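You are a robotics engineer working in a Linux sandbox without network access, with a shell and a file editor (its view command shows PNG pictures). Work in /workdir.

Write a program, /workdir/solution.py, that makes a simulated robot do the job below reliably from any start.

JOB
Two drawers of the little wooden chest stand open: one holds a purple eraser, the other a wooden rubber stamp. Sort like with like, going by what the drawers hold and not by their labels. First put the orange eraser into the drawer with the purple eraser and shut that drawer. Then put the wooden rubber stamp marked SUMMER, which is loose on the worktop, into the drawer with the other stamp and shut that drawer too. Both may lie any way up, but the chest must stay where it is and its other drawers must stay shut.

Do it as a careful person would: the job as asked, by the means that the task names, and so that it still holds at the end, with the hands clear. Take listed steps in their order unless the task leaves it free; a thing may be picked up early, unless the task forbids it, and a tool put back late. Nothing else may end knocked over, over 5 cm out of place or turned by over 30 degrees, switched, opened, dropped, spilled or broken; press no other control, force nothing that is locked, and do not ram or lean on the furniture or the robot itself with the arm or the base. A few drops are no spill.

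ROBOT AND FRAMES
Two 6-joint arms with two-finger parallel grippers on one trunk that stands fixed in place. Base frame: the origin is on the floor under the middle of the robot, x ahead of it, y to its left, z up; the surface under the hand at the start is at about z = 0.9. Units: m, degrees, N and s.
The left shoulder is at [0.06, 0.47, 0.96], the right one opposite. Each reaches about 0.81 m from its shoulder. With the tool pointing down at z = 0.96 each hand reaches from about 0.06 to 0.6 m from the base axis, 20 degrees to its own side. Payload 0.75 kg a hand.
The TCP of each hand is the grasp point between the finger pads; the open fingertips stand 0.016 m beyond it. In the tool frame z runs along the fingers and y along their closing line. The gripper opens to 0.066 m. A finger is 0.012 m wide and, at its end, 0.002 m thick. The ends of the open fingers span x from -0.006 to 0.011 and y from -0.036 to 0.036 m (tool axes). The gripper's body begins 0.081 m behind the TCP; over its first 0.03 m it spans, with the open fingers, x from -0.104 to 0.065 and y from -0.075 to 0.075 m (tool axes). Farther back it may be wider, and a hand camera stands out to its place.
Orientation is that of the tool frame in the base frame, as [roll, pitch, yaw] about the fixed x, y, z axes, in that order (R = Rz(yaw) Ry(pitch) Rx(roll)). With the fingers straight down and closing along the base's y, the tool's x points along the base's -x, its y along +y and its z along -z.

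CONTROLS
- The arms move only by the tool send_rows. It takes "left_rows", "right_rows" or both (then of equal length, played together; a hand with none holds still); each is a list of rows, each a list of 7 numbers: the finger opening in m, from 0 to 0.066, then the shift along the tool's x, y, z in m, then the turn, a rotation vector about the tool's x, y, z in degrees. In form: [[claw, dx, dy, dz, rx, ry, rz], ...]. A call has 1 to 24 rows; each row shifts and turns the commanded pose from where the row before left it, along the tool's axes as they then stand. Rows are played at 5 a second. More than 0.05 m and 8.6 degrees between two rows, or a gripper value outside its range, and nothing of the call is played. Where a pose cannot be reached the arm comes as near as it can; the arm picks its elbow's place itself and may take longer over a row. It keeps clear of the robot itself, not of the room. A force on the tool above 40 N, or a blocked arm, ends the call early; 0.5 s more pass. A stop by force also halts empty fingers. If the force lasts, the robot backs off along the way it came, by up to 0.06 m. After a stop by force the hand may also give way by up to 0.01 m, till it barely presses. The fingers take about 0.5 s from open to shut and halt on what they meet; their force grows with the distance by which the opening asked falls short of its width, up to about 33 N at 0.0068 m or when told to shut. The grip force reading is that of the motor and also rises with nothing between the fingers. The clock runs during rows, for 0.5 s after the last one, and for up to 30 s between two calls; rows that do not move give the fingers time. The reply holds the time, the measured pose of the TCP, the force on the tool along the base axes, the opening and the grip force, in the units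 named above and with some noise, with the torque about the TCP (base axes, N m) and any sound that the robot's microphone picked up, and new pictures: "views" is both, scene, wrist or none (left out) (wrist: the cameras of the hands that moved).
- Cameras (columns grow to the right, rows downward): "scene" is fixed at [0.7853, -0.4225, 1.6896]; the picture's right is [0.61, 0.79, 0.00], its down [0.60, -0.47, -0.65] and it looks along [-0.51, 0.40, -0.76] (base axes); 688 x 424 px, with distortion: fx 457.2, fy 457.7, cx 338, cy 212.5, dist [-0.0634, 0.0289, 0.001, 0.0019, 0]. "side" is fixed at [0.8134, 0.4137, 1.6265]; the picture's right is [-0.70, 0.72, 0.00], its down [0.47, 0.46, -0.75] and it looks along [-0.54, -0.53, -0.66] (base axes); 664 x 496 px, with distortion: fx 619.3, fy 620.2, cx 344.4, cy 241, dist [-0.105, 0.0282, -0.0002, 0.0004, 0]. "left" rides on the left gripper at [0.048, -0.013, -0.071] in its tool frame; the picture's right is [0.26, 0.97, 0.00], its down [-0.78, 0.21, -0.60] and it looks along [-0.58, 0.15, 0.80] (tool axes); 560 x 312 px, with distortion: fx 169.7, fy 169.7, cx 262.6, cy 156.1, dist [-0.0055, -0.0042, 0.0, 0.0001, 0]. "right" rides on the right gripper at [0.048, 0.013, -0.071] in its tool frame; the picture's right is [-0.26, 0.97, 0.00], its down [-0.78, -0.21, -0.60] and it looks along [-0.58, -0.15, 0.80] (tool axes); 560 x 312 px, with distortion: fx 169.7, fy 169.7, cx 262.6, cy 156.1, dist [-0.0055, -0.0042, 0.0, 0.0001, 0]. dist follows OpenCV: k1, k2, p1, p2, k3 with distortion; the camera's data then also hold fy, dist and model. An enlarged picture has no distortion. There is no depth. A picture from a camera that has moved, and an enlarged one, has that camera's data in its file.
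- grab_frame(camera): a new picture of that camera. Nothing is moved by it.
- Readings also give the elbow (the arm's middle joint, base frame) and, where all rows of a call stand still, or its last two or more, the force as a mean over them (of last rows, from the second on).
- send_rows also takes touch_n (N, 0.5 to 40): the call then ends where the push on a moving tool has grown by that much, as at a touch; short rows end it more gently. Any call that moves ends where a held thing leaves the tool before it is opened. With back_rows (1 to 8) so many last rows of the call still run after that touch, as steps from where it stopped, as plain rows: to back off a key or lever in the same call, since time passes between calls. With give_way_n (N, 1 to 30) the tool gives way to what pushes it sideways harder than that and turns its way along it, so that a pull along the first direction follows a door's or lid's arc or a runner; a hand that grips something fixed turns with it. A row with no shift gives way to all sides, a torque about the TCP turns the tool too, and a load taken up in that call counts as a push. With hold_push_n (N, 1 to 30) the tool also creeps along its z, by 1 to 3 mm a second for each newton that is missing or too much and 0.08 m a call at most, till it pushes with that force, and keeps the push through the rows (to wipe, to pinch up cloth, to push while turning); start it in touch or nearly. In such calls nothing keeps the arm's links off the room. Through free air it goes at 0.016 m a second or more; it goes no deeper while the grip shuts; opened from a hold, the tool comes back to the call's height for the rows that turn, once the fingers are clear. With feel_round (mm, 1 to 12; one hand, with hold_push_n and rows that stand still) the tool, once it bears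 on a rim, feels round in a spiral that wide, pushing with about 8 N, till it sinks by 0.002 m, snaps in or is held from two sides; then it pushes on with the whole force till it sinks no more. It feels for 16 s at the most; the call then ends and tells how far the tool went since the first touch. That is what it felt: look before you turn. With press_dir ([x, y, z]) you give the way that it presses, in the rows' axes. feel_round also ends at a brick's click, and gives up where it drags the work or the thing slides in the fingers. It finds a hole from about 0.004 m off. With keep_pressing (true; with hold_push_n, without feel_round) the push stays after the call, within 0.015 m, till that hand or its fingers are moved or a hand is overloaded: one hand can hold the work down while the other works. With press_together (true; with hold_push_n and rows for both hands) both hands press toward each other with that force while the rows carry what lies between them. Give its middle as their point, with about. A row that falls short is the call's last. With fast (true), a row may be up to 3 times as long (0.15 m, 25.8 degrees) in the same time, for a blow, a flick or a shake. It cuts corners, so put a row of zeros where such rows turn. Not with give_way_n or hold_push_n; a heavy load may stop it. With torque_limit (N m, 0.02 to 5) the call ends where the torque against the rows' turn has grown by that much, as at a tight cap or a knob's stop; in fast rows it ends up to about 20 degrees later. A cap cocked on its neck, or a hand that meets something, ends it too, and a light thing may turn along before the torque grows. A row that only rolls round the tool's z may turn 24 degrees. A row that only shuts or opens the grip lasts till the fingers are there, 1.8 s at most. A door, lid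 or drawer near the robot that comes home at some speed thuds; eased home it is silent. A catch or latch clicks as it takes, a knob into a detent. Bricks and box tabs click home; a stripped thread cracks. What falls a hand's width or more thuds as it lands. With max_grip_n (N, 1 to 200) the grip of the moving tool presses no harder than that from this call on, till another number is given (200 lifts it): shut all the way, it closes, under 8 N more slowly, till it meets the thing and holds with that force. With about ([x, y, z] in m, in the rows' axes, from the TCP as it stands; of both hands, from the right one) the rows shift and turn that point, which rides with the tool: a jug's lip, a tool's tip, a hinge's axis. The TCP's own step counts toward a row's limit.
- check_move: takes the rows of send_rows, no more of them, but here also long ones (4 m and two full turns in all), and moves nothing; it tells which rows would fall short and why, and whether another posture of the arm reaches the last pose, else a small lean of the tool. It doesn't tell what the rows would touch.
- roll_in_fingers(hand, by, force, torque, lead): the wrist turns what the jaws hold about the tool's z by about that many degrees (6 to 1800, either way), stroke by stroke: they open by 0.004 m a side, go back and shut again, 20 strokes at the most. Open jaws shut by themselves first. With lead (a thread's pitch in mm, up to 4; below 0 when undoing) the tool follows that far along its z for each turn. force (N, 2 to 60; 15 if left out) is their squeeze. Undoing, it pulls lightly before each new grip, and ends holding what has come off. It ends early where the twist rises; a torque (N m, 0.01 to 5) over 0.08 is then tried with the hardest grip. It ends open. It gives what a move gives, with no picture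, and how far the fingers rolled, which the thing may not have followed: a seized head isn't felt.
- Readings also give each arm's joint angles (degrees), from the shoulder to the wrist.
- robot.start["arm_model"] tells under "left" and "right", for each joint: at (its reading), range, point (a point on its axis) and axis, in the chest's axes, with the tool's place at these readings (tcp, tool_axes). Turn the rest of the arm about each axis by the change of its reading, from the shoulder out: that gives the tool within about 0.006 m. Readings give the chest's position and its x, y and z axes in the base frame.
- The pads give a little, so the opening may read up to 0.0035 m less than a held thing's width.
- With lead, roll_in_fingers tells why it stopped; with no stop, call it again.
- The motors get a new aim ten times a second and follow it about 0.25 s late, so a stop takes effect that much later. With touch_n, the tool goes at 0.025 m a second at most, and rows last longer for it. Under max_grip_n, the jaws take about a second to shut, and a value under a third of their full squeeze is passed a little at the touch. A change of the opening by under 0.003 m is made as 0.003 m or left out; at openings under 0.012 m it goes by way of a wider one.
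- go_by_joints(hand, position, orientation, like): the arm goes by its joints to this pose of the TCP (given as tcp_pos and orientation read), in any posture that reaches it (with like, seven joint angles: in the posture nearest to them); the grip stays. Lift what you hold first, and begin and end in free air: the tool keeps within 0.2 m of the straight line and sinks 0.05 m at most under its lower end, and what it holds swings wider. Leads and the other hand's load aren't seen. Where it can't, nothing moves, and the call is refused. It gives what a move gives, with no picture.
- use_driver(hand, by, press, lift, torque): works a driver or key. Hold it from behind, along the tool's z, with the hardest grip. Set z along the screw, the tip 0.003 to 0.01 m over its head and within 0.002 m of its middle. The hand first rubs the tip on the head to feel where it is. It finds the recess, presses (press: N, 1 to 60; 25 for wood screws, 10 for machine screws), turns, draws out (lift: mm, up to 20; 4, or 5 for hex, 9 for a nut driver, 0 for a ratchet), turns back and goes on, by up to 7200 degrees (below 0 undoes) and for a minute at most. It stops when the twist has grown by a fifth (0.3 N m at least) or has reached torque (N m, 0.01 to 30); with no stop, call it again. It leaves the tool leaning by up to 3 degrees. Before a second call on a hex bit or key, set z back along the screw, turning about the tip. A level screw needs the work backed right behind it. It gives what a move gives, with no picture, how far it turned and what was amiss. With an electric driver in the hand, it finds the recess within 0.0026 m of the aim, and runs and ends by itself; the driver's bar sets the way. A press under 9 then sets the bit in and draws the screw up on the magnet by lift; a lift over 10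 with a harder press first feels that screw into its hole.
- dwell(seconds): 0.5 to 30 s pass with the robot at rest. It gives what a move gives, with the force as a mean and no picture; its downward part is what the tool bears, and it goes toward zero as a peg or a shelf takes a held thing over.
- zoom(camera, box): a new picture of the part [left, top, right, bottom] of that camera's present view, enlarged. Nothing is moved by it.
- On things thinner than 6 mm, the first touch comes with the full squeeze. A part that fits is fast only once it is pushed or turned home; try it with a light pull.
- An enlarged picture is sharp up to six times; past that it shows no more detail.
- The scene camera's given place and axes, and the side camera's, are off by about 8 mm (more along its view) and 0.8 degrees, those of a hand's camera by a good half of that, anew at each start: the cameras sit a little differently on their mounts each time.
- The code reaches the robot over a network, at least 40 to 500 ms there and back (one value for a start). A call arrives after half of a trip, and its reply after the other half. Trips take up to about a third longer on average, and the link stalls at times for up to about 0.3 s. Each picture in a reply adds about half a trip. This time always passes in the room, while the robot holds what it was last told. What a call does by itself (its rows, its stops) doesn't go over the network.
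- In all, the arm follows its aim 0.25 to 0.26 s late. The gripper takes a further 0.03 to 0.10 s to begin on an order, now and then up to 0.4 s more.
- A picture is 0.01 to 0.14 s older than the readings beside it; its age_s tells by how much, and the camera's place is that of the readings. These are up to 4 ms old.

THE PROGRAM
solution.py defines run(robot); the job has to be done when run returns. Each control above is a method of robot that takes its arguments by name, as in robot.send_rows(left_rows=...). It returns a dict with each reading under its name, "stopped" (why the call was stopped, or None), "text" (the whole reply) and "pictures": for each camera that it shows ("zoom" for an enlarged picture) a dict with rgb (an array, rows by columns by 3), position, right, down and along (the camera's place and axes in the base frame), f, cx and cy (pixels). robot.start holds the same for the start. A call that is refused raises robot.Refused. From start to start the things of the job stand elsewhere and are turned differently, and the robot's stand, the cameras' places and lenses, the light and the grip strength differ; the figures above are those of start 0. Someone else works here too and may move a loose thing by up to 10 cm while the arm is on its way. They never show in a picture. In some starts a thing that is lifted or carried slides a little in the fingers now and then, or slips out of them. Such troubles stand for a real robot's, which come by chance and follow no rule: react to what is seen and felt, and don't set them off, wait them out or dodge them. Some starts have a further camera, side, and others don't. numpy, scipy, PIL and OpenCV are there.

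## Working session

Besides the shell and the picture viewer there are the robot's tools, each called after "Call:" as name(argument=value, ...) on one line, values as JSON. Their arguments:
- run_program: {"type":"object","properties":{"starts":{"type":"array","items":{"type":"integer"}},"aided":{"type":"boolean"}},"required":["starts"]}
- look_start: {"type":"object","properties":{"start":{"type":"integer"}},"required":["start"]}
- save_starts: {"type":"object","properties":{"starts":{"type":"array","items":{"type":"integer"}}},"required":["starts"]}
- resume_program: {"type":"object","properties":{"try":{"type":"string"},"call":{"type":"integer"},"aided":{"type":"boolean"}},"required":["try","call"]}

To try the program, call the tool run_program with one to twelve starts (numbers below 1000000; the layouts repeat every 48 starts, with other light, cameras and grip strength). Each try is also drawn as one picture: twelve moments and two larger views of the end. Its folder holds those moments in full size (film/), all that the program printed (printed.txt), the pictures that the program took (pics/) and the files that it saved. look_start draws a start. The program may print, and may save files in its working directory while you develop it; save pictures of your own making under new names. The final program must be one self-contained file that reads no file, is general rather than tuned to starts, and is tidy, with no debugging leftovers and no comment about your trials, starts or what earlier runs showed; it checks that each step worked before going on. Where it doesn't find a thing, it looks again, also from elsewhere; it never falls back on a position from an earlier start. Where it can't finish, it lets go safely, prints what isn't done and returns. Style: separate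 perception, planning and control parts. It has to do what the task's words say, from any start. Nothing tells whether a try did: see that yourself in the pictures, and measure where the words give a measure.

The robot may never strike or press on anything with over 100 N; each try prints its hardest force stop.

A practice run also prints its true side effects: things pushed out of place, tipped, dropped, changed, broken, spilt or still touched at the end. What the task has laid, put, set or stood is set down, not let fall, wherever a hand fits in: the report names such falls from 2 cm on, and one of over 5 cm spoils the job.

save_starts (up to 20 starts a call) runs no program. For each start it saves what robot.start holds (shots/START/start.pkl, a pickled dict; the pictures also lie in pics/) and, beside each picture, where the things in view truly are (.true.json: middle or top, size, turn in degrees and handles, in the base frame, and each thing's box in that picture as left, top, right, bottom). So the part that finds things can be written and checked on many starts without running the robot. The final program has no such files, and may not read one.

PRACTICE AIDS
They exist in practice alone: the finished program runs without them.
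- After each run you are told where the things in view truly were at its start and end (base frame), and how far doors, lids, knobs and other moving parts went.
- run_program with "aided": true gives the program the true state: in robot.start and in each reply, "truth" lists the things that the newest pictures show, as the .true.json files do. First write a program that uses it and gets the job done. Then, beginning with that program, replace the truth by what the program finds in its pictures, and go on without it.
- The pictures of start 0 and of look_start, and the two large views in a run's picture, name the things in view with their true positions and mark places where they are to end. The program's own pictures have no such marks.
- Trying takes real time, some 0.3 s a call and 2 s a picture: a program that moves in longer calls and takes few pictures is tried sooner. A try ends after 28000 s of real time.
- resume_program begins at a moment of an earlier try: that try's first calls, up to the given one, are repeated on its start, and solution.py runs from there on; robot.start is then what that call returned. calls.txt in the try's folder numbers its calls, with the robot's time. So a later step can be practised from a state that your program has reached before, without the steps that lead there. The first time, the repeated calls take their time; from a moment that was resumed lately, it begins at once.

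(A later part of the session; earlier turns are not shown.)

```bash
cd /workdir && cat parts/30_fit.py parts/35_cameras.py
```

```text
# =============================================================================
# Perception: fitting a shape's edges to a picture
# =============================================================================

class View:
    """An undistorted picture and the pose that its camera is believed to have."""

    BINS = 24                                          # directions of an edge, from dark to bright

    def __init__(self, picture, frame=None):
        self.rgb = np.asarray(picture["rgb"], np.float32)
        self.f, self.centre = picture["f"], np.array([picture["cx"], picture["cy"]]) - 0.5
        self.size = np.array(self.rgb.shape[1::-1])
        self.frame = camera_frame(picture) if frame is None else frame
        self.blocked = np.zeros(self.rgb.shape[:2], np.uint8)
        light = 16 * np.sqrt(self.rgb.mean(2))
        warmth = np.clip(128 + 1.2 * (self.rgb[..., 0] - self.rgb[..., 2]) - 100, 0, 255)
        self.channels = cv2.GaussianBlur(np.dstack([light, warmth]), (0, 0), 0.7)
        self._lines = None

    def pixels(self, points):
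        """Where points given in the camera's frame show."""
        return self.centre + self.f * points[..., :2] / np.maximum(points[..., 2:], 1e-3)

    def project(self, points):
        return self.pixels(carry(inverse(self.frame), points))

    def rays(self, pixels):
        """The lines of sight through pixels, in the camera's frame."""
        flat = (np.asarray(pixels, float) - self.centre) / self.f
        return np.concatenate([flat, np.ones_like(flat[..., :1])], -1)

    def on_level(self, pixels, z):
        """Where the lines of sight through pixels meet the height z."""
        rays = self.rays(pixels) @ self.frame[:3, :3].T
        return self.frame[:3, 3] + rays * (z - self.frame[2, 3]) / np.minimum(rays[..., 2:], -1e-6)

    def index(self, pixels):
        whole = np.clip(np.rint(pixels), 0, self.size - 1).astype(int)
        return whole[..., 1], whole[..., 0]

    def free(self, pixels, border=3):
        inside = np.all((pixels >= border) & (pixels < self.size - border), -1)
        return inside & (self.blocked[self.index(pixels)] == 0)

    def outline(self, points):
        """The convex outline of points given in the camera's frame."""
        pixels = np.clip(self.pixels(np.c_[points[:, :2], np.maximum(points[:, 2], 5 * MM)]), -2e4, 2e4)
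        return cv2.convexHull(np.rint(pixels).astype(np.int32))

    def block(self, points, margin):
        """Leaves out what lies behind the hull of these points (camera's frame), and a margin round it."""
        hull = self.outline(points)
        cv2.fillConvexPoly(self.blocked, hull, 1)
        cv2.polylines(self.blocked, [hull], True, 1, max(1, int(2 * margin * self.f)))

    def behind(self, frame, boxes):
        """A test of points in the camera's frame: whether these boxes, given in a frame, hide them."""
        local = inverse(frame) @ self.frame
        return lambda points: ray_depth(local[:3, 3], carry(local, points) - local[:3, 3], boxes) < 1

    def likeness(self, colour):
        """How much each pixel looks like "wood", "orange" or "purple", from 0 to 1."""
        red, green, blue = np.moveaxis(cv2.GaussianBlur(self.rgb, (0, 0), 0.6), 2, 0)
        warmth, hue = (red - blue) / (red + blue + 10), (green - blue) / np.maximum(red - blue, 1)
        if colour == "wood":
            return (ramp(warmth, 0.04, 0.1) * ramp(warmth, 0.55, 0.42) * ramp(red, 60, 100)
                    * ramp(hue, 0.25, 0.4) * ramp(hue, 1.3, 1.1))
        if colour == "orange":
            glare = ramp(red, 235, 253)
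            return (ramp(warmth + 0.18 * glare, 0.26, 0.4) * ramp(red, 70, 110)
                    * ramp(hue, 0.1, 0.2) * ramp(hue - 0.1 * glare, 0.68, 0.55))
        return (ramp((blue - green) / (blue + green + 10), 0.06, 0.16) * ramp(blue, 15, 30)
                * ramp((red - green) / (red + green + 10), 0, 0.08) * ramp(warmth, 0.3, 0.2))

    def lines(self):
        """The straight edges, as (normal, offset); and by direction and pixel the nearest one and its distance."""
        if self._lines is None:
            detector = cv2.createLineSegmentDetector()
            found = [detector.detect(np.clip(c, 0, 255).astype(np.uint8))[0] for c in np.moveaxis(self.channels, 2, 0)]
            ends = np.concatenate([np.zeros((0, 2, 2))] + [s.reshape(-1, 2, 2) for s in found if s is not None])
            ends = ends[np.linalg.norm(ends[:, 1] - ends[:, 0], axis=1) > 9]
            along = unit(ends[:, 1] - ends[:, 0])
            normals = np.c_[along[:, 1], -along[:, 0]]
            angles = np.arctan2(normals[:, 1], normals[:, 0])
            nearest = np.zeros((self.BINS,) + self.blocked.shape, np.int16)
            distance = np.full(nearest.shape, 1e3, np.float32)
            for k in range(self.BINS):
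                drawn = np.zeros(self.blocked.shape, np.int32)
                for i in np.flatnonzero(np.cos(angles - 2 * np.pi * k / self.BINS) > np.cos(15 * DEG)):
                    cv2.line(drawn, *(tuple(int(round(v)) for v in end) for end in ends[i]), int(i) + 1)
                drawn[self.blocked > 0] = 0
                if drawn.any():
                    distance[k], labels = cv2.distanceTransformWithLabels(
                        (drawn == 0).astype(np.uint8), cv2.DIST_L2, 5, labelType=cv2.DIST_LABEL_PIXEL)
                    nearest[k] = drawn[drawn > 0][labels - 1]
            lines = np.r_[[[1.0, 0, 0]], np.c_[normals, (normals * ends[:, 0]).sum(1)]]
            self._lines = lines, nearest, distance
        return self._lines


def camera_frame(picture):
    axes = np.column_stack([picture["right"], picture["down"], picture["along"]])
    return pose(picture["position"], Rotation.from_matrix(axes).as_matrix())


class Fit:
    """A shape's pose in a camera's frame, and how well the picture bears it out."""

    def __init__(self, frame, share=0.0, count=0, spread=None, surprise=np.inf):
        self.frame = frame
        self.share, self.count = share, count          # of the edge points in view, those that were found
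        self.spread = np.eye(6) if spread is None else spread
        self.surprise = surprise                       # how far it lies from the guess, in spreads

    def doubt(self, point):
        """The largest spread of a point given in the camera's frame."""
        lever = np.c_[np.cross(np.eye(3), point).T, np.eye(3)]
        return np.sqrt(np.linalg.eigvalsh(lever @ self.spread @ lever.T)[-1])


class Fitter:
    """Finds a shape's pose in the camera's frame near a guess, within the given freedom.

    hidden tells which points something else hides. On a dark ground, the shape is the bright side of its outline.
    """

    def __init__(self, view, shape, guess, ways, hidden=None, dark_ground=True):
        self.view, self.shape, self.guess, self.hidden, self.dark_ground = view, shape, guess, hidden, dark_ground
        self.pivot = guess[:3, 3]
        ways = np.r_[ways[:3], ways[3:] + np.cross(ways[:3].T, self.pivot).T]
        self.ways = np.linalg.cholesky(ways @ ways.T + 1e-12 * np.eye(6))

    def frames(self, x):
        twist = x @ self.ways.T
        return pose(self.pivot + twist[..., 3:], exp_rotation(twist[..., :3]) @ self.guess[:3, :3])

    def samples(self, frame):
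        """The edge points in view, their normals in the picture (toward the bright side), and if that side is known."""
        view, shape = self.view, self.shape
        eye = inverse(frame)[:3, 3]
        points, tangents, lit = shape.seen_from(eye)
        seen = carry(frame, points)
        pixels = view.pixels(seen)
        keep = (seen[:, 2] > 0.02) & view.free(pixels)
        if self.hidden is not None:
            keep &= ~self.hidden(seen)
        points, pixels = points[keep], pixels[keep]
        along = unit(view.pixels(carry(frame, points + MM * tangents[keep])) - pixels)
        normals = np.c_[-along[:, 1], along[:, 0]]
        side = ((view.pixels(carry(frame, points + MM * lit[keep])) - pixels) * normals).sum(1)
        known = np.abs(side) > 1e-3
        solid = [np.isfinite(ray_depth(eye, view.rays(pixels + s * normals) @ frame[:3, :3], shape.boxes))
                 for s in (1.5, -1.5)]
        rim = solid[0] != solid[1]
        side = np.where(rim, np.where(solid[0], 1, -1), np.where(side < 0, -1, 1))
        return points, normals * side[:, None], np.where(rim, self.dark_ground, known)

    def step(self, x, seen, normals, errors, weights):
        """One Gauss-Newton step for each start x; also gives the information matrix."""
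        flat = np.concatenate([normals, -(normals * seen[..., :2]).sum(-1, keepdims=True) / seen[..., 2:]], -1)
        by_point = self.view.f * flat / seen[..., 2:]
        lever = seen - self.frames(x)[..., None, :3, 3]
        slope = np.concatenate([np.cross(lever, by_point), by_point], -1) @ self.ways
        weighted = np.swapaxes(slope * weights[..., None], -1, -2)
        information = weighted @ slope + np.eye(6)
        return x - np.linalg.solve(information, weighted @ errors[..., None] + x[..., None])[..., 0], information

    def search(self, starts, keep=4):
        """Pulls many random starts onto the picture's straight edges; gives the best distinct results."""
        view = self.view
        points, normals, known = self.samples(self.guess)
        if len(points) < 8:
            return []
        rng = np.random.default_rng(0)
        chosen = rng.permutation(len(points))[:160]
        points, normals, known = points[chosen], normals[chosen], known[chosen]
        bins = np.rint(np.arctan2(normals[:, 1], normals[:, 0]) / (2 * np.pi) * view.BINS).astype(int) % view.BINS
        other = np.where(known, bins, (bins + view.BINS // 2) % view.BINS)
        lines, nearest, distance = view.lines()
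        x = rng.normal(size=(starts, 6)) * np.linspace(0, 1.5, starts)[:, None]
        for reach in (12, 9, 7, 5, 4, 3, 2.5, 2, 1.5, 1.5):
            seen = carry(self.frames(x), points)
            seen[..., 2] = np.maximum(seen[..., 2], 0.01)
            pixels = view.pixels(seen)
            row, column = view.index(pixels)
            best = np.where(distance[bins, row, column] <= distance[other, row, column], bins, other)
            line = lines[nearest[best, row, column]]
            errors = (line[..., :2] * pixels).sum(-1) - line[..., 2]
            misses = np.maximum(np.abs(errors), distance[best, row, column] - 1)
            weights = view.free(pixels) / (1 + (misses / reach) ** 2) ** 2
            x = self.step(x, seen, line[..., :2], errors, weights / reach ** 2 * 2)[0]
        results = []
        for k in np.argsort(0.002 * (x ** 2).sum(1) - weights.mean(1)):
            if all(np.abs(pixels[k] - pixels[j]).mean() > 1.0 for j in results):
                results.append(k)
                if len(results) == keep:
                    break
        return x[results]

    def edges_near(self, pixels, normals, known, reach):
        """For each point, how far along its normal the picture's edge lies, and whether there is one."""
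        offsets = np.arange(-reach - 1, reach + 1.01, 0.5)
        along = np.c_[-normals[:, 1], normals[:, 0]]
        profile = 0
        for aside in (-2, -1, 0, 1, 2):
            at = ((pixels + aside * along)[:, None] + offsets[:, None] * normals[:, None]).astype(np.float32)
            profile = profile + cv2.remap(self.view.channels, at[..., 0], at[..., 1], cv2.INTER_LINEAR) / 5
        rise = profile[:, 2:] - profile[:, :-2]
        rise = np.where(known[:, None, None], rise, np.abs(rise)).max(-1)
        before, middle, after = rise[:, :-2], rise[:, 1:-1], rise[:, 2:]
        peaks = np.where((middle >= before) & (middle > after), middle, 0)
        k = (peaks / (1 + (offsets[2:-2] / reach) ** 2)).argmax(1)
        a, b, c = (np.take_along_axis(v, k[:, None], 1)[:, 0] for v in (before, middle, after))
        strong = np.take_along_axis(peaks, k[:, None], 1)[:, 0] > 3.0
        return offsets[2:-2][k] + 0.25 * (a - c) / np.minimum(a - 2 * b + c, -1e-6) * strong, strong

    def refine(self, x, reaches=(3, 2.5, 2, 2)):
        """Fits the edges to a fraction of a pixel, starting from x."""
        for reach in reaches:
            frame = self.frames(x)
            points, normals, known = self.samples(frame)
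            if len(points) < 8:
                return Fit(frame)
            pixels = self.view.pixels(carry(frame, points))
            offsets, strong = self.edges_near(pixels, normals, known, reach)
            goals = (pixels * normals).sum(1) + offsets
            for _ in range(3):
                seen = carry(self.frames(x), points)
                errors = (self.view.pixels(seen) * normals).sum(1) - goals
                weights = strong / (1 + (errors / (0.4 * reach)) ** 2) ** 2
                x, information = self.step(x, seen, normals, errors, weights)
        frame = self.frames(x)
        ways = np.r_[self.ways[:3], self.ways[3:] - np.cross(self.ways[:3].T, frame[:3, 3]).T]
        return Fit(frame, weights.mean(), weights.sum(), ways @ np.linalg.inv(information) @ ways.T, np.linalg.norm(x))

    def best(self, starts=200):
        fits = [self.refine(x) for x in [np.zeros(6), *self.search(starts)]]
        return max(fits, key=lambda fit: fit.share - 0.002 * fit.surprise ** 2)


# =============================================================================
# Perception: cameras that learn where they truly are
# =============================================================================

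class Camera:
    """A camera with a believed pose (frame), the covariance of its error (spread) and that error's twists."""

    def __init__(self, robot, name):
        self.robot, self.name, self.lens = robot, name, robot.start["pictures"][name]

    def zoom(self, box):
        return self.robot.zoom(camera=self.name, box=[int(round(v)) for v in box])["pictures"]["zoom"]

    def look(self, points=None):
        """A new picture: the whole view, or the part that shows these points."""
        size = np.array(self.lens["rgb"].shape[1::-1])
        centre = half = size / 2
        if points is not None:
            seen = carry(inverse(self.frame), points)
            pixels = [self.lens["cx"], self.lens["cy"]] + self.lens["f"] * seen[:, :2] / np.maximum(seen[:, 2:], 0.02)
            low, high = np.clip([pixels.min(0), pixels.max(0)], 0, size)
            half = size / 2 * np.clip(((high - low) / size).max(), 1 / 6, 1)
            centre = np.clip((low + high) / 2, half, size - half)
        return View(self.zoom([*(centre - half), *(centre + half)]), self.frame)

    def fitter(self, view, shape, frame, loose, **options):
        """A fitter for a shape near this pose, which may be off in the loose ways (see freedom)."""
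        ways = np.c_[self.twists() @ np.linalg.cholesky(self.spread), freedom(pose(frame[:3, 3]), *loose)]
        into_view = inverse(self.frame)
        return Fitter(view, shape, into_view @ frame, twist_map(into_view) @ ways, **options)

    def learn(self, view, fit, frame, loose):
        """Shares out what a fit shows between the camera's error and the shape's pose; gives that pose."""
        count = len(self.spread)
        prior, total = block_diag(self.spread, np.eye(6)), np.zeros(count + 6)
        for _ in range(4):
            slope = np.c_[-self.twists(), freedom(pose(frame[:3, 3]), *loose)]
            gain = prior @ slope.T @ np.linalg.inv(slope @ prior @ slope.T)
            change = gain @ (twist_between(frame, self.frame @ fit.frame) + slope @ total) - total
            self.adjust(change[:count])
            frame, total = twisted(frame, slope[:, count:] @ change[count:]), total + change
        left = gain @ twist_map(self.frame)
        self.spread = (prior - gain @ slope @ prior + left @ fit.spread @ left.T)[:count, :count] + self.DRIFT
        view.frame = self.frame
        return frame


class FixedCamera(Camera):
    DRIFT = np.diag([0.05 * DEG] * 3 + [0.5 * MM] * 3) ** 2

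    def __init__(self, robot, name):
        super().__init__(robot, name)
        self.frame = camera_frame(self.lens)
        self.spread = np.diag([0.8 * DEG] * 3 + [8 * MM, 8 * MM, 14 * MM]) ** 2

    def twists(self):
        return twist_map(self.frame)

    def adjust(self, change):
        self.frame = twisted(self.frame, self.twists() @ change)


class HandCamera(Camera):
    """Its error is that of the arm's readings, which changes with the posture."""

    DRIFT = np.diag([0.15 * DEG] * 6 + [0.4 * MM] * 3) ** 2
    FLEX = np.diag([0.6, 1, 1.2, 1.2, 1.5, 1.5, 0, 0, 0]) ** 2 * DEG ** 2      # for each radian of travel

    def __init__(self, robot, arm):
        super().__init__(robot, arm.hand)
        self.arm, self.last_joints = arm, arm.joints
        self.mount = inverse(arm.tool) @ camera_frame(self.lens)
        self.spread = np.diag([1.2 * DEG] + [2.2 * DEG] * 5 + [6 * MM, 6 * MM, 2 * MM]) ** 2

    @property
    def frame(self):
        return self.arm.tool @ self.mount

    def twists(self):
        return self.arm.kinematics.twists(self.arm.joints)

    def adjust(self, change):
        self.arm.kinematics.error += change

    def look(self, points=None):
        self.spread = self.spread + self.FLEX * min(np.linalg.norm(self.arm.joints - self.last_joints), 1.5) ** 2
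        self.last_joints = self.arm.joints
        view = super().look(points)
        for hull in Gripper.hulls(self.arm.width):
            view.block(carry(inverse(self.mount), hull), 0.012)
        return view

    def find_mount(self):
        """Finds its place on the hand from the outline of the open fingers; tells whether that worked."""
        width, height = self.lens["rgb"].shape[1::-1]
        left, top = self.lens["cx"] - width / 4, self.lens["cy"] - height * 0.28
        picture = self.zoom([left, top, left + width / 2, top + height / 2])
        light = picture["rgb"].mean(2, keepdims=True)
        stencil = np.clip(100 + 10 * (light - 0.42 * np.percentile(light, 70)), 30, 200).repeat(3, 2)
        shape, ways = Gripper.outline(self.arm.width), freedom(np.eye(4), [0.7] * 3, [7] * 3)
        rough = Fitter(View(dict(picture, rgb=stencil)), shape, inverse(self.mount), ways).best(400)
        fit = Fitter(View(picture), shape, rough.frame, ways).refine(np.zeros(6))
        if fit.share > 0.7:
            self.mount = inverse(fit.frame)
        return fit.share > 0.7
```

```bash
cd /workdir && cat parts/40_search.py parts/50_planning.py
```

```text
# =============================================================================
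# Perception: finding the chest and the things
# =============================================================================

def level_poses(xs, ys, z, headings):
    """All the upright poses at this height with these places and headings."""
    x, y, angle = (a.ravel() for a in np.meshgrid(xs, ys, headings, indexing="ij"))
    return shift(x, y, z) @ turn("z", angle)


def sample(view, picture, pixels, otherwise):
    return np.where(view.free(pixels, 1), picture[view.index(pixels)], otherwise)


def outline_scores(view, likeness, frames, inside, corners, margin):
    """For each pose, how much better a colour fills a shape's outline than a ring round it."""
    seen = inverse(view.frame) @ frames
    compass = turn("z", np.arange(12) * 30)[:, :2, 0]
    hull = view.pixels(carry(seen, corners))
    ring = np.take_along_axis(hull, (hull @ compass.T).argmax(1)[..., None], 1)
    ring = ring + compass * (1.5 + margin * view.f / np.maximum(seen[:, 2, 3], 0.02))[:, None, None]
    ring = np.concatenate([ring, (ring + np.roll(ring, 1, 1)) / 2], 1)
    fill = sample(view, likeness, view.pixels(carry(seen, inside)), 0.3).mean(1)
    return fill - 1.5 * sample(view, likeness, ring, 0.2).mean(1)


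def best_apart(frames, scores, distance, count):
    """The indices of the best poses that lie apart from each other."""
    chosen, left = [], np.ones(len(frames), bool)
    while left.any() and len(chosen) < count:
        chosen.append(np.where(left, scores, -np.inf).argmax())
        left &= np.linalg.norm(frames[:, :3, 3] - frames[chosen[-1], :3, 3], axis=1) > distance
    return chosen


def coloured_places(view, likeness, area, step, z, lift):
    """The places of a grid over an area where the point this high above z shows the colour."""
    places = level_poses(*(np.arange(low, high + step / 2, step) for low, high in area), z, [0])
    seen = carry(inverse(view.frame), places[:, :3, 3] + lift)
    return places[(seen[:, 2] > 0.03) & (sample(view, likeness, view.pixels(seen), 0) > 0.4)]


def chest_candidates(view):
    """Chests with two top drawers open that would explain the wood in the picture, the likeliest first."""
    likeness = view.likeness("wood")
    places = coloured_places(view, likeness, ((0.3, 0.8), (-0.8, 0.8)), 0.012, TABLE_Z, [0.03, 0, Chest.BODY[1, 2]])
    frames = (places[:, None] @ turn("z", np.arange(-24, 25, 8))).reshape(-1, 4, 4)
    if not len(frames):
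        return []
    scores, outs = [], Chest.TRAVEL * (1 - np.eye(3))
    for out in outs:
        parts = [Chest.BODY] + [Chest(np.eye(4), out).drawer_box(k) for k in np.flatnonzero(out)]
        inside = [box_grid(shrunk(box, 6 * MM), counts) for box, counts in zip(parts, [(3, 6, 2), (3, 3, 1), (3, 3, 1)])]
        inside[1][:, 2] = inside[2][:, 2] = Chest.RIM
        corners = np.concatenate([box_corners(box) for box in parts])
        scores.append(outline_scores(view, likeness, frames, np.concatenate(inside), corners, 0.012))
    best = np.max(scores, 0)
    return [Chest(frames[k], outs[np.argmax(scores, 0)[k]]) for k in best_apart(frames, best, 0.05, 3) if best[k] > 0.15]


def thing_likeness(view, thing, chest):
    """Where the picture has a thing's colour, with the print filled in. The chest counts neither for nor against."""
    size = 1 + 2 * int(1.5 * MM * view.f / (view.frame[2, 3] - TABLE_Z) + 0.5)
    likeness = cv2.morphologyEx(view.likeness(thing.colour), cv2.MORPH_CLOSE, np.ones((size, size)))
    for box in chest.solids():
        hull = view.outline(carry(inverse(view.frame) @ chest.frame, box_corners(shrunk(box, -2 * MM))))
        cv2.fillConvexPoly(likeness, hull, 0.2)
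    return likeness


def thing_scores(view, likeness, thing, frames):
    return outline_scores(view, likeness, frames, box_grid(thing.coloured, (5, 3, 2)), box_corners(thing.coloured), 6 * MM)


def thing_candidates(view, thing, chest, area, z):
    """Poses of a thing lying at the height z that would explain its colour in the picture, the likeliest first."""
    likeness = thing_likeness(view, thing, chest)
    places = coloured_places(view, cv2.blur(likeness, (3, 3)), area, 5 * MM, z + thing.half[2], 0)
    frames = (places[:, None] @ turn("z", np.arange(0, 180, 12)) @ shift(-thing.coloured[:, 0].mean())).reshape(-1, 4, 4)
    if not len(frames):
        return []
    parts = np.array_split(frames, len(frames) // 20000 + 1)
    scores = np.concatenate([thing_scores(view, likeness, thing, part) for part in parts])
    return [frames[k] for k in best_apart(frames, scores, 0.04, 4) if scores[k] > 0.25]


def area_round(frame, reach):
    return frame[:2, 3, None] + [-reach, reach]


FIRM = ((0, 0, 0), (0, 0, 0))


def find_chest(camera):
    """The chest, from wherever it shows in this camera's view; or None."""
    for rough in chest_candidates(camera.look()):
        view, loose = camera.look(rough.corners(0.04)), ((0, 0, 8), (20, 20, 0))
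        outs = sorted(Chest.TRAVEL * (1 - np.eye(3)), key=lambda out: np.abs(out - rough.out).sum())
        trials = [Chest(frame, out) for frame in (pose(rough.frame[:3, 3]), rough.frame) for out in outs]
        fits = [camera.fitter(view, chest.shape(), chest.frame, loose).best(300) for chest in trials]
        fit, chest = max(zip(fits, trials), key=lambda pair: pair[0].count * pair[0].share)
        if fit.share > 0.4 and fit.count > 100:
            return Chest(camera.learn(view, fit, chest.frame, loose), chest.out)
    return None


def register(camera, view, chest, hidden=None, loose=FIRM):
    """Corrects the camera's belief, and a loose chest's place, by its edges in a view; tells whether they were found."""
    spread = camera.spread
    for doubt in (1, 9):
        camera.spread = spread * doubt
        fit = camera.fitter(view, chest.shape(), chest.frame, loose, hidden=hidden).best(300)
        if fit.share > 0.42 and fit.count > 40:
            chest.frame = camera.learn(view, fit, chest.frame, loose)
            return True
    camera.spread = spread
    return False


def fit_thing(camera, view, thing, chest, frames, loose, in_drawer=False):
    """A thing's pose near the one of these that the view bears out best; or None."""
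    hidden = view.behind(chest.frame, chest.solids())
    fits = [camera.fitter(view, thing.shape, frame, loose, hidden=hidden, dark_ground=not in_drawer).best(150)
            for frame in frames]
    fit, frame = max(zip(fits, frames), key=lambda pair: pair[0].share * np.sqrt(pair[0].count))
    if fit.share < 0.45 or fit.count < 30:
        return None
    return camera.frame @ fit.frame if in_drawer else camera.learn(view, fit, frame, loose)


def ways_to_lie(thing, frame, z):
    """The poses in which a thing can lie at the height z with its coloured part where this pose has it."""
    middle = shift(thing.coloured[:, 0].mean())
    flat = shift(*(frame @ middle)[:2, 3], z) @ turn("z", heading(frame))
    flips = turn("z", [0, 180] if middle[0, 3] else [0])
    return [flat @ flip @ inverse(middle) @ shift(z=thing.upright(rest)[1][2]) @ rest for rest in thing.rests for flip in flips]


def find_thing(camera, view, thing, chest, area, z):
    """The pose of a thing that lies at the height z anywhere in an area of the view; or None."""
    for rough in thing_candidates(view, thing, chest, area, z):
        close = camera.look(carry(rough, box_corners(thing.box(0.03))))
        for frame in thing_candidates(close, thing, chest, area_round(rough, 0.04), z)[:1]:
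            frame = fit_thing(camera, close, thing, chest, ways_to_lie(thing, frame, z), ((0.5, 0.5, 10), (5, 5, 1)))
            if frame is not None and thing_scores(close, thing_likeness(close, thing, chest), thing, frame[None])[0] > 0.3:
                return frame
    return None


def find_held(camera, view, thing, guesses, hidden):
    """A held thing's pose in the tool frame: near the first guess, unless the view clearly shows it elsewhere; or None."""
    def fit(held, slide):
        ways = freedom(tips, (1, 4 * slide, 1.5), (2 * slide, 1, 1.5 * slide))
        return Fitter(view, thing.shape, inverse(camera.mount) @ held, ways, hidden, dark_ground=False).best(150 * slide)

    tips = inverse(camera.mount) @ pose(Gripper.TIP)
    near = fit(guesses[0], 1)
    best = max([fit(held, 4) for held in guesses], key=lambda fit: fit.count * fit.share)
    if near.count * near.share > 0.8 * best.count * best.share:
        best = near
    return camera.mount @ best.frame if best.share > 0.5 and best.count > 30 else None


def drawer_out(view, chest, column):
    """How far a top drawer stands out; or None if its front doesn't show."""
    def support(out):
        trial = chest.with_out(column, out)
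        shape = Shape(trial.solids(), trial.face_edges(column), 2 * MM)
        fitter = Fitter(view, shape, inverse(view.frame) @ chest.frame, np.zeros((6, 1)), dark_ground=False)
        points, normals, known = fitter.samples(fitter.guess)
        if len(points) < 20:
            return 0
        offsets, strong = fitter.edges_near(view.pixels(carry(fitter.guess, points)), normals, known, 2)
        return (strong * np.exp(-offsets ** 2 / 2)).sum() / (len(points) + 15)

    outs = np.arange(0, Chest.TRAVEL + 4 * MM, 0.5 * MM)
    supports = [support(out) for out in outs]
    return outs[np.argmax(supports)] if max(supports) > 0.35 else None


def follow_chest(camera, view, chest, column):
    """Corrects the chest's place after a push on a drawer, wherever that stands now; tells whether it was found."""
    swept = shrunk(chest.with_out(column, Chest.TRAVEL + Chest.KNOB_LENGTH).drawer_box(column), -2 * MM)
    body = chest.with_out(column, 0)
    found = register(camera, view, body, view.behind(chest.frame, [swept]), ((0, 0, 2), (4, 3, 0)))
    chest.frame = body.frame
    return found


def in_drawer_poses(thing, chest, column):
    """Poses of a thing lying across a drawer's floor, from front to back."""
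    xs = np.arange(Chest.WALL - chest.out[column] + thing.half[1], 0.01, 0.014)
    headings = [90, -90] if thing.coloured[:, 0].mean() else [90]
    return chest.frame @ level_poses(xs, [Chest.COLUMNS[column]], Chest.FLOOR + thing.half[2], headings)


def find_residents(camera, view, chest):
    """What the two open drawers hold: for each of the two things its drawer and its pose; or None."""
    def purple(column):
        low, high = chest.drawer_box(column)
        layer = box_grid([(*low[:2], Chest.FLOOR + 0.012), (*high[:2], Chest.FLOOR + 0.012)], (30, 30, 1))
        return sample(view, likeness, view.project(carry(chest.frame, layer)), 0).mean()

    likeness = view.likeness("purple")
    plain, coloured = sorted(np.argsort(chest.out)[1:], key=purple)
    if purple(coloured) < 0.03 + 2 * purple(plain):
        return None
    found = {thing: (column, fit_thing(camera, view, thing, chest, in_drawer_poses(thing, chest, column),
                                       ((0, 0, 5), (7, 3, 0.3)), in_drawer=True))
             for thing, column in ((PURPLE_ERASER, coloured), (OTHER_STAMP, plain))}
    return found if all(frame is not None for _, frame in found.values()) else None


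# =============================================================================
# Planning. Scores are in mm of clearance, less penalties.
# =============================================================================

DOWN = turn("y", 180)


def maximise(score, bounds, samples=3000, rounds=14):
    """The best score within the bounds, and its parameters. score takes a stack of parameter rows."""
    rng = np.random.default_rng(0)
    low, high = np.transpose(bounds)
    x = rng.random((samples, len(low)))
    values = score(low + x * (high - low))
    for k, reach in enumerate(np.geomspace(0.12, 0.008, rounds)):
        count, leaders = max(1, 16 >> (k * 5 // rounds)), []
        for i in np.argsort(-values):
            if all(np.abs(x[i] - x[j]).max() > 1.5 * reach for j in leaders):
                leaders.append(i)
                if len(leaders) == count:
                    break
        near = np.repeat(x[leaders], samples // 10 // count, 0)
        near = np.clip(near + reach * rng.normal(size=near.shape) * (rng.random(near.shape) < 0.6), 0, 1)
        x, values = np.r_[x[leaders], near], np.r_[values[leaders], score(low + near * (high - low))]
    return values.max(), low + x[values.argmax()] * (high - low)


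def shortfall(value, wanted):
    return np.maximum(wanted - value, 0)


def strain(kinematics, tools):
    """A penalty for poses near the joints' limits, and a large one beyond them."""
    room = kinematics.room(kinematics.inverse(tools))
    return 0.15 * shortfall(room, 14) + 3 * shortfall(room, 1)


def where_reachable(strains, function, *stacks):
    """The function of those rows of the stacks whose strain is bearable, less the strain."""
    values, fair = np.full(len(strains), -30.0), strains < 25
    if fair.any():
        values[fair] = np.maximum(function(*(stack[fair] for stack in stacks)), -30)
    return values - strains


def backed(tools, distance):
    return tools @ shift(z=-distance)


class Room:
    """What the hand has to keep clear of: the worktop, the chest and the things whose places are known."""

    BODY_POINTS = np.concatenate([box_frame_points(box, 0.014) for box in Gripper.BODY])

    def __init__(self, chest=None, things=()):
        self.parts = [(frame, [thing.box()]) for thing, frame in things]
        if chest is not None:
            self.parts.append((chest.frame, chest.solids()))

    def distance(self, frames, points):
        """For each pose, the least distance in mm of these points from anything but the worktop."""
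        least = np.full(len(frames), 50 * MM)
        for frame, boxes in self.parts:
            local = carry(inverse(frame) @ frames, points).astype(np.float32)
            low, high = local.min(1) - 0.02, local.max(1) + 0.02
            for box in np.asarray(boxes):
                near = np.all((low < box[1]) & (high > box[0]), 1)
                if near.any():
                    least[near] = np.minimum(least[near], box_distance(local[near], [box]).min(1))
        return least / MM

    def height(self, frames, points):
        return (carry(frames, points)[..., 2].min(1) - TABLE_Z) / MM

    def hand(self, tools, opening):
        """The hand's clearance in each pose. Its body needs more than the fingers, which may near the worktop."""
        body = np.minimum(self.distance(tools, self.BODY_POINTS), self.height(tools, self.BODY_POINTS))
        for frame, boxes in self.parts:
            corners = carry(inverse(tools) @ frame, np.concatenate([box_corners(box) for box in boxes]))
            body = np.minimum(body, box_distance(corners, Gripper.BODY).min(1) / MM)
        return np.minimum(body - 5, self.distance(tools, Gripper.finger_points(opening)))

    def travel(self, tools, opening, load):
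        """The least clearance on a way through free air. load: points that ride with the tool."""
        points = np.r_[Gripper.finger_points(opening), load]
        return min(self.hand(tools, opening).min(), self.distance(tools, points).min(), self.height(tools, points).min())


def plan_route(kinematics, room, start, goal, opening, load):
    """Joint positions that lead to the goal through free air, over the obstacles if need be; or None."""
    def clearance(path):
        joints = np.concatenate([np.linspace(a, b, 30) for a, b in zip(path, path[1:])])
        return room.travel(kinematics.forward(joints), opening, load)

    wanted = min(20, room.travel(kinematics.forward(np.array([start, goal])), opening, load) - 1)
    rise = np.eye(6)[1] * DEG
    paths = [[start, goal]] + [[start, start + a * rise, goal + b * rise, goal]
                               for a, b in ((0, 6), (6, 0), (6, 6), (12, 6), (6, 12), (14, 14), (26, 26))]
    for least in (wanted, min(wanted, 4)):
        for path in paths:
            if clearance(path) >= least:
                return path[1:]
    return None


def plan_look(kinematics, room, target, distance, lean, azimuth):
    """A pose of the open hand that points at the target from about this distance, lean and side; and its score."""
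    def tools(x):
        return backed(pose(target) @ turn("z", x[:, 0]) @ turn("y", -x[:, 1]) @ turn("z", x[:, 2]) @ DOWN, x[:, 3])

    def score(x):
        fit = -0.1 * np.abs(x[:, 0] - azimuth) - 0.15 * np.abs(x[:, 1] - lean) - 0.02 * np.abs(x[:, 2])
        clear = where_reachable(strain(kinematics, tools(x)), lambda t: np.minimum(room.hand(t, Gripper.OPEN), 20), tools(x))
        return clear - 20 + fit - 40 * np.abs(x[:, 3] - distance)

    bounds = [(azimuth - 50, azimuth + 50), (lean - 20, lean + 20), (-180, 180), (0.7 * distance, 1.2 * distance)]
    value, x = maximise(score, bounds, 600, 8)
    return value, tools(x[None])[0]


class Grasp:
    """How to take a thing that lies upright with these half sizes: across its width, with the hand leaning along it."""

    STAND_OFF, SPARE = 0.085, 18 * MM

    def __init__(self, half):
        self.half, self.width = half, 2 * half[1]
        self.opening = min(self.width + self.SPARE, Gripper.OPEN)
        self.bounds = [(-58, 58), (8 * MM - half[0], half[0] - 8 * MM)]
        self.points = box_frame_points([-half, half], 6 * MM)

    def tools(self, x):
        """The tool in the thing's frame, for rows of lean and place along the thing."""
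        height = np.maximum(2 * self.half[2] - 10 * MM, (3 + 5 * np.abs(np.sin(x[:, 0] * DEG))) * MM)
        return shift(x[:, 1], 0, height - self.half[2]) @ turn("y", x[:, 0]) @ DOWN @ pose(-Gripper.TIP)

    def cost(self, x):
        return 0.008 * np.abs(x[:, 0]) + 0.04 * np.abs(x[:, 1]) / MM

    def ways_out(self, room, frames, tools):
        """The clearance of a thing drawn back along the hand, or more flatly; and these two directions."""
        ways = [-tools[:, :3, 2], unit(-tools[:, :3, 2] * [1, 1, 0.2])]
        clearances = [np.min([room.distance(pose(way * d) @ frames, self.points) for d in (0.015, 0.035, 0.06)], 0)
                      for way in ways]
        return np.array(clearances) - [[0], [1]], np.array(ways)

    def on_level(self, kinematics, room, frames, tools):
        """The score, at most zero, of taking the thing from these poses or setting it down there."""
        def clear(frames, tools):
            hand = np.minimum(room.hand(tools, self.opening), room.hand(backed(tools, 0.03), self.opening))
            return -shortfall(np.minimum(hand, self.ways_out(room, frames, tools)[0].max(0)), 7)

        strains = 0.5 * (strain(kinematics, tools) + strain(kinematics, backed(tools, self.STAND_OFF)))
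        return where_reachable(strains, clear, frames, tools)

    def either_way(self, kinematics, room, frames, tools):
        """The score of the better of the two ways round, and for each the turn of the thing's frame that it means."""
        flips = turn("z", [0, 180])
        scores = [self.on_level(kinematics, room, frames @ flip, frames @ flip @ tools) for flip in flips]
        return np.max(scores, 0), flips[np.argmax(scores, 0)]


class Berth:
    """The free room in an open drawer, for a thing with these half sizes."""

    GAP, HEADROOM = 4 * MM, 8 * MM

    def __init__(self, chest, column, resident, half):
        self.chest, self.half, self.release = chest, half, 2 * half[1] + 4 * MM
        self.core = box_frame_points(shrunk([-half, half], Thing.ROUNDING), 5 * MM)
        self.resident_front, self.resident_top = resident[:, 0].min(), resident[:, 2].max()
        may_overlap = self.resident_top + 2 * half[2] < Chest.CEILING - 4 * MM
        y, inner = Chest.COLUMNS[column], Chest.HALF - Chest.WALL
        self.low = np.array([Chest.WALL - chest.out[column], y - inner])
        self.high = np.array([0 if may_overlap else min(self.resident_front, 0), y + inner])
        self.bounds = [*((self.low + self.high)[:, None] / 2 + [-8 * MM, 8 * MM]), (-200, 200), (-22, 22), (-22, 22),
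                       (self.GAP, 16 * MM)]

    def poses(self, x):
        """The thing's pose at release in the chest's frame, for rows of x, y, heading, pitch, roll and gap below."""
        frames = shift(x[:, 0], x[:, 1]) @ turn("z", x[:, 2]) @ turn("y", x[:, 3]) @ turn("x", x[:, 4])
        points = carry(frames, self.core)
        over = (points[..., 0] > self.resident_front - 2 * Thing.ROUNDING) & (self.high[0] > self.resident_front)
        frames[:, 2, 3] = (np.where(over, self.resident_top, Chest.FLOOR) - points[..., 2]).max(1) + Thing.ROUNDING + x[:, 5]
        return frames

    def margin(self, frames):
        """How far the thing stays from the walls on its way down to each pose in the chest's frame, in mm."""
        flat = carry(frames, self.core)[..., :2]
        return (np.minimum(flat - self.low, self.high - flat).min((1, 2)) - Thing.ROUNDING) / MM

    def finger_margin(self, tools):
        """How far the opened fingers stay inside the drawer or above its rim, in mm."""
        points = carry(inverse(self.chest.frame) @ tools, Gripper.finger_points(self.release))
        inside = np.minimum(points[..., :2] - self.low, [0, self.high[1]] - points[..., :2]).min(-1)
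        above = points[..., 2] - Chest.RIM
        return np.where((inside > 0) & (above > 0), np.hypot(inside, above), np.maximum(inside, above)).min(1) / MM

    def rise(self, frames):
        """How far the thing has to rise from each pose in the chest's frame to clear the chest."""
        return Chest.BODY[1, 2] + self.HEADROOM + Thing.ROUNDING - carry(frames, self.core)[..., 2].min(1)

    def score(self, kinematics, room, x, grips):
        """The score of letting go at these rows (see poses), with the tool at grips in the thing's frame."""
        def clear(frames, tools):
            both = np.array([self.margin(frames), self.finger_margin(tools)])
            fair = both.min(0) > 0
            if fair.any():
                both[1, fair] = np.minimum(both[1, fair], room.hand(tools[fair], self.release))
            return np.minimum(both.min(0), 7) + 0.1 * (np.minimum(both.max(0), 10) - 10) - shortfall(both.min(0), 2)

        frames = self.poses(x)
        tools = self.chest.frame @ frames @ grips
        strains = 0.5 * (strain(kinematics, tools) + strain(kinematics, shift(z=self.rise(frames)) @ tools))
        drop = (frames[:, 2, 3] - Chest.FLOOR - self.half[2]) / MM
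        cost = 0.1 * shortfall(9, drop) + 0.5 * shortfall(14, drop) + 0.015 * np.abs(x[:, 3:5]).sum(1)
        return where_reachable(strains, clear, frames, tools) - cost


def plan_stowing(kinematics, room, grasp, berth, frame):
    """The best grasp that puts a thing from this pose (None: from any) into the drawer: score and grasp's row."""
    def score(x):
        grips = grasp.tools(x)
        values = berth.score(kinematics, room, x[:, 2:], grips) - grasp.cost(x)
        if frame is not None:
            fair, taking = values > -15, np.full(len(x), -30.0)
            frames = np.broadcast_to(frame, grips.shape)
            taking[fair] = np.maximum(grasp.either_way(kinematics, room, frames[fair], grips[fair])[0], -30)
            values += taking
        return values

    value, x = maximise(score, grasp.bounds + berth.bounds, 6000, 18)
    return value, x[:2]


def plan_release(kinematics, room, berth, grip, about=None):
    """The best place in the drawer for a thing held like this, perhaps with a heading about this one: score and row."""
    bounds = list(berth.bounds)
    if about is not None:
        bounds[2] = (about - 15, about + 15)
    return maximise(lambda x: berth.score(kinematics, room, x, grip), bounds, 2000, 14)


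def plan_staging(kinematics, room, chest, grasp, grips, bounds, more):
    """A pose on the free worktop before the chest to set a thing down in: score, pose and the grasp's row.

    grips gives the tool in the thing's frame for rows within the bounds; more scores the rows and poses further.
    """
    def poses(x):
        return chest.frame @ shift(x[:, -3], x[:, -2], grasp.half[2]) @ turn("z", x[:, -1])

    def score(x):
        frames = poses(x)
        setting = grasp.on_level(kinematics, room, frames, frames @ grips(x))
        return setting + more(x, frames) - shortfall(room.distance(frames, grasp.points), 45) - 5 * np.abs(x[:, -2])

    near = max(-0.24, 0.32 - chest.frame[0, 3])
    value, x = maximise(score, bounds + [(near, near + 0.11), (-0.2, 0.2), (-180, 180)], 2000, 10)
    return value, poses(x[None])[0], x[:-3]


def plan_push(kinematics, chest, column, opening):
    """The score and the pose, in the chest's frame, in which the fingers hold a drawer's knob once it is home."""
    head = (4 * MM - Chest.KNOB_LENGTH, Chest.COLUMNS[column], Chest.KNOB_Z)
    outs = np.linspace(0, chest.out[column], 3)

    def tools(x):
        return pose(head) @ turn("x", x[:, 0]) @ turn("y", x[:, 1]) @ DOWN @ shift(z=4 * MM) @ pose(-Gripper.TIP)

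    def clear(home):
        return np.min([Room(chest.with_out(column, out)).hand(chest.frame @ shift(-out) @ home, opening) for out in outs], 0)

    def score(x):
        home, first = chest.frame @ tools(x), backed(chest.frame @ shift(-outs[-1]) @ tools(x), 0.04)
        bend = kinematics.inverse(home)[:, 2] / DEG
        strains = 0.5 * (strain(kinematics, home) + strain(kinematics, first)) + 0.06 * shortfall(bend, 65)
        return where_reachable(strains, lambda t: np.minimum(clear(t), 7), tools(x)) - 0.02 * np.abs(x[:, 1] + 45)

    value, x = maximise(score, [(-180, 180), (-170, -10)], 1000, 8)
    return value, tools(x[None])[0]
```

```bash
cd /workdir && cat dev/wrap.py dev/replay.py dev/ed.py dev/smoke.py dev/build.sh
```

```text
# ---- dev wrapper ----
import pickle, time, sys, traceback, builtins
np.set_printoptions(suppress=True,linewidth=200,precision=1)
_LOG=open('log.txt','w')
def _p(*a):builtins.print(*a,file=_LOG,flush=True)
def print(*a):
    _p('>>',*a);builtins.print(*a)
class _Rec:
    def __init__(s,r):s.r=r;s.start=r.start;s.Refused=r.Refused;s.log=[];s.truth={};s.note(r.start)
    def note(s,x):
        for t in x.get('truth') or []:
            n=t['name']
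            if n=='eraser':
                if 'purple' not in s.truth and t['centre'][2]>.95 and len(s.log)<25:s.truth['purple']=t
                p=s.truth.get('purple')
                if p and abs(t['centre'][1]-p['centre'][1])<.004 and abs(t['centre'][2]-.964)<.002 and abs(abs(t['yaw'])-90)<8 and t['centre'][0]>p['centre'][0]-.006:n='purple'
            s.truth[n]=t
    def __getattr__(s,n):
        def f(**k):
            try:x=getattr(s.r,n)(**k)
            except s.Refused as e:
                s.log.append((n,k,str(e)));_p('   REFUSED',n,e);raise
            s.log.append((n,k,x));s.note(x)
            if n=='send_rows':
                if x['stopped']:_p('   STOP call',len(s.log),x['stopped'],x['left_force'],x['right_force'])
                snd=[l for l in x['text'].split('\n') if any(w in l for w in('sound','heard','reach','short','thud','click'))]
                if snd:_p('   TEXT',len(s.log),snd)
            return x
        return f
_N=[0];_TN={'orange eraser':'eraser','purple eraser':'purple','SUMMER stamp':'summer stamp','other stamp':'school stamp'}
def _terr(thing,frame):
    t=_R.truth.get(_TN[thing.name]);c=_R.truth.get('trim chest')
    if t is None or c is None or frame is None or _J[0].chest is None:return ''
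    C=pose(c['centre'])@turn('z',c['yaw']+90)@shift(-.055,0,-.052);f=C@inverse(_J[0].chest.frame)@frame
    return f" ERR {(f[:3,3]-t['centre'])*1000} yaw{(heading(f)-t['yaw']+90)%180-90:.0f} T({t['tilt']})"
def _draw(ft,fit,name):
    v=ft.view;im=v.rgb[...,::-1].astype(np.uint8).copy();im[v.blocked>0]=im[v.blocked>0]//2+np.array([40,0,0],np.uint8)
    P,N,K=ft.samples(fit.frame)
    if len(P):
        U=v.pixels(carry(fit.frame,P));o,s=ft.edges_near(U,N,K,2)
        for u,a,b in zip(U,o,s):cv2.circle(im,tuple(int(x) for x in np.rint(u)),1,(0,200,0) if b and abs(a)<1 else (0,0,255),-1)
    cv2.imwrite(f'{name}.jpg',im)
_fits=[]
_ob=Fitter.best
def _best(self,*a):
    f=_ob(self,*a);_fits.append((self,f));return f
Fitter.best=_best
def _fmt(x):
    if isinstance(x,Chest):return f'chest {_fmt(x.frame)} out {np.array(x.out)*1000}'
    if isinstance(x,Fit):return f'fit {x.share:.2f}/{x.count:.0f}'
    if isinstance(x,np.ndarray) and x.shape==(4,4):return f'{x[:3,3]*1000} rpy{Rotation.from_matrix(x[:3,:3]).as_euler("xyz",degrees=True).round()}'
    if isinstance(x,dict):return str({getattr(k,"name",k):_fmt(v) for k,v in x.items()})
    if isinstance(x,tuple):return ' '.join(_fmt(v) for v in x)
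    if isinstance(x,(Arm,Camera,Thing)):return getattr(x,'hand',None) or x.name
    if isinstance(x,np.ndarray):return str(np.where(np.abs(x)<.1,x*1000,x))
    if isinstance(x,float):return f'{x:.4f}'
    return str(x) if isinstance(x,(int,bool,np.bool_,np.integer,str,type(None))) else ''
def _perc(name):
    g=globals()[name]
    def f(*a,**k):
        n=len(_fits);cam=a[0] if isinstance(a[0],Camera) else None;tip=lambda:cam.frame@(inverse(cam.mount)@pose(Gripper.TIP) if hasattr(cam,'mount') else np.eye(4));b=tip() if cam else None
        r=g(*a,**k);s='';e=''
        if len(_fits)>n:
            ft,fit=max(_fits[n:],key=lambda p:p[1].share*np.sqrt(p[1].count));_N[0]+=1;tag=f'f{_N[0]:03d}_{name}';_draw(ft,fit,tag)
            s=f'f{_N[0]} sh {fit.share:.2f} n {fit.count:.0f} su {fit.surprise:.1f}';del _fits[n:];c=tip()
            if name!='find_held':s+=f' corr {(c-b)[:3,3]*1000} {gap(b,c)[1]/DEG:.1f}'
        if name=='fit_thing':e=_terr(a[2],r)
        if name=='find_held' and r is not None:e=_terr(a[2],cam.arm.tool@r)
        if name=='drawer_out':e=' T'+str([round(t['now']*1000) for n,t in sorted(((n,t) for n,t in _R.truth.items() if 'now' in t and t['centre'][2]>.95),key=lambda p:p[1]['centre'][1])])+' chest'+str(_R.truth.get('trim chest',{}).get('centre'))
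        _p(f'  [{len(_R.log)}] {name} {cam.name if cam else ""} {s} ->',_fmt(r)+e);return r
    globals()[name]=f
for _n in('find_chest','register','fit_thing','find_held','drawer_out'):_perc(_n)
def _step(cls,name,show=False):
    if not hasattr(cls,name):return
    g=getattr(cls,name)
    def f(self,*a,**k):
        if not show:_p(f'[{len(_R.log)}] {name}',' '.join(_fmt(x) for x in a))
        r=g(self,*a,**k)
        if show:_p(f'[{len(_R.log)}] {name} ->',_fmt(r))
        return r
    setattr(cls,name,f)
for _n in('inspect','locate','pick','set_down','put_in','let_go','lies_in_drawer','shut'):_step(Job,_n)
_step(Job,'plan_pick',True);_step(HandCamera,'find_mount',True)
def _plan(name):
    g=globals()[name]
    def f(*a,**k):
        r=g(*a,**k);_p(f'  {name} {r[0]:.1f}',_fmt(r[1]));return r
    globals()[name]=f
for _n in('plan_stowing','plan_release','plan_staging','plan_push'):_plan(_n)
_ol=Arm.line
def _line(self,tool,*a,**k):
    _ol(self,tool,*a,**k);_p(f'    [{len(_R.log)}] line e{(carry(self.tool,Gripper.TIP[None])-carry(tool,Gripper.TIP[None]))[0]*1000} F{np.round(self.reply[self.hand+"_force"])} w{self.width*1000:.1f} b{self.joints[2]/DEG:.0f}')
Arm.line=_line
_J=[None];_oi=Job.__init__
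def _init(self,r):_J[0]=self;_oi(self,r)
Job.__init__=_init
_run=run
def run(robot):
    global _R
    _R=_Rec(robot);t=time.process_time()
    try:_run(_R)
    except Exception:_p(traceback.format_exc());raise
    finally:
        pickle.dump((robot.start,_R.log),open('rec.pkl','wb'));print('cpu',round(time.process_time()-t),'calls',len(_R.log))
# replay(run, upto): runs the current parts on a recording till call `upto`; gives the Job
exec(open('/workdir/dev/load.py').read())
class End(BaseException): pass
class Fake:
    class Refused(Exception): pass
    def __init__(s,run,upto):
        s.start,s.log=pickle.load(open(f'/workdir/runs/{run}/rec.pkl','rb'));s.n=0;s.upto=upto
    def __getattr__(s,name):
        def f(**k):
            if s.n>=min(s.upto,len(s.log)):raise End
            n,kk,r=s.log[s.n];s.n+=1
            if n!=name:print('DIVERGED',s.n,n,name);raise End
            return r
        return f
def replay(run,upto):
    R=Fake(run,upto);job=Job(R)
    try:job.run()
    except End:pass
    return job,R
def pic(R,n): return R.log[n-1][2]['pictures']['zoom']
def sub(f,a,b):
    f='/workdir/parts/'+f;s=open(f).read();assert s.count(a)==1,(f,a,s.count(a));open(f,'w').write(s.replace(a,b))
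def between(f,a,b,new):
    f='/workdir/parts/'+f;s=open(f).read();assert s.count(a)==1,(f,a,s.count(a));i=s.index(a);j=s.index(b,i+1) if b else len(s);open(f,'w').write(s[:i]+new+s[j:])
# runs the built solution.py on a recording, as a smoke test
import sys,os,pickle,runpy
src=open('/workdir/dev/replay.py').read();exec(src[src.index('class End'):src.index('def replay')])
os.makedirs('/tmp/smoke',exist_ok=True);os.chdir('/tmp/smoke')
try:runpy.run_path('/workdir/solution.py')['run'](Fake(sys.argv[1],int(sys.argv[2])))
except End:pass
#!/bin/bash
cd /workdir; cat parts/*.py > solution.py; [ "$1" = dev ] && cat dev/wrap.py >> solution.py; python -m py_compile solution.py
```

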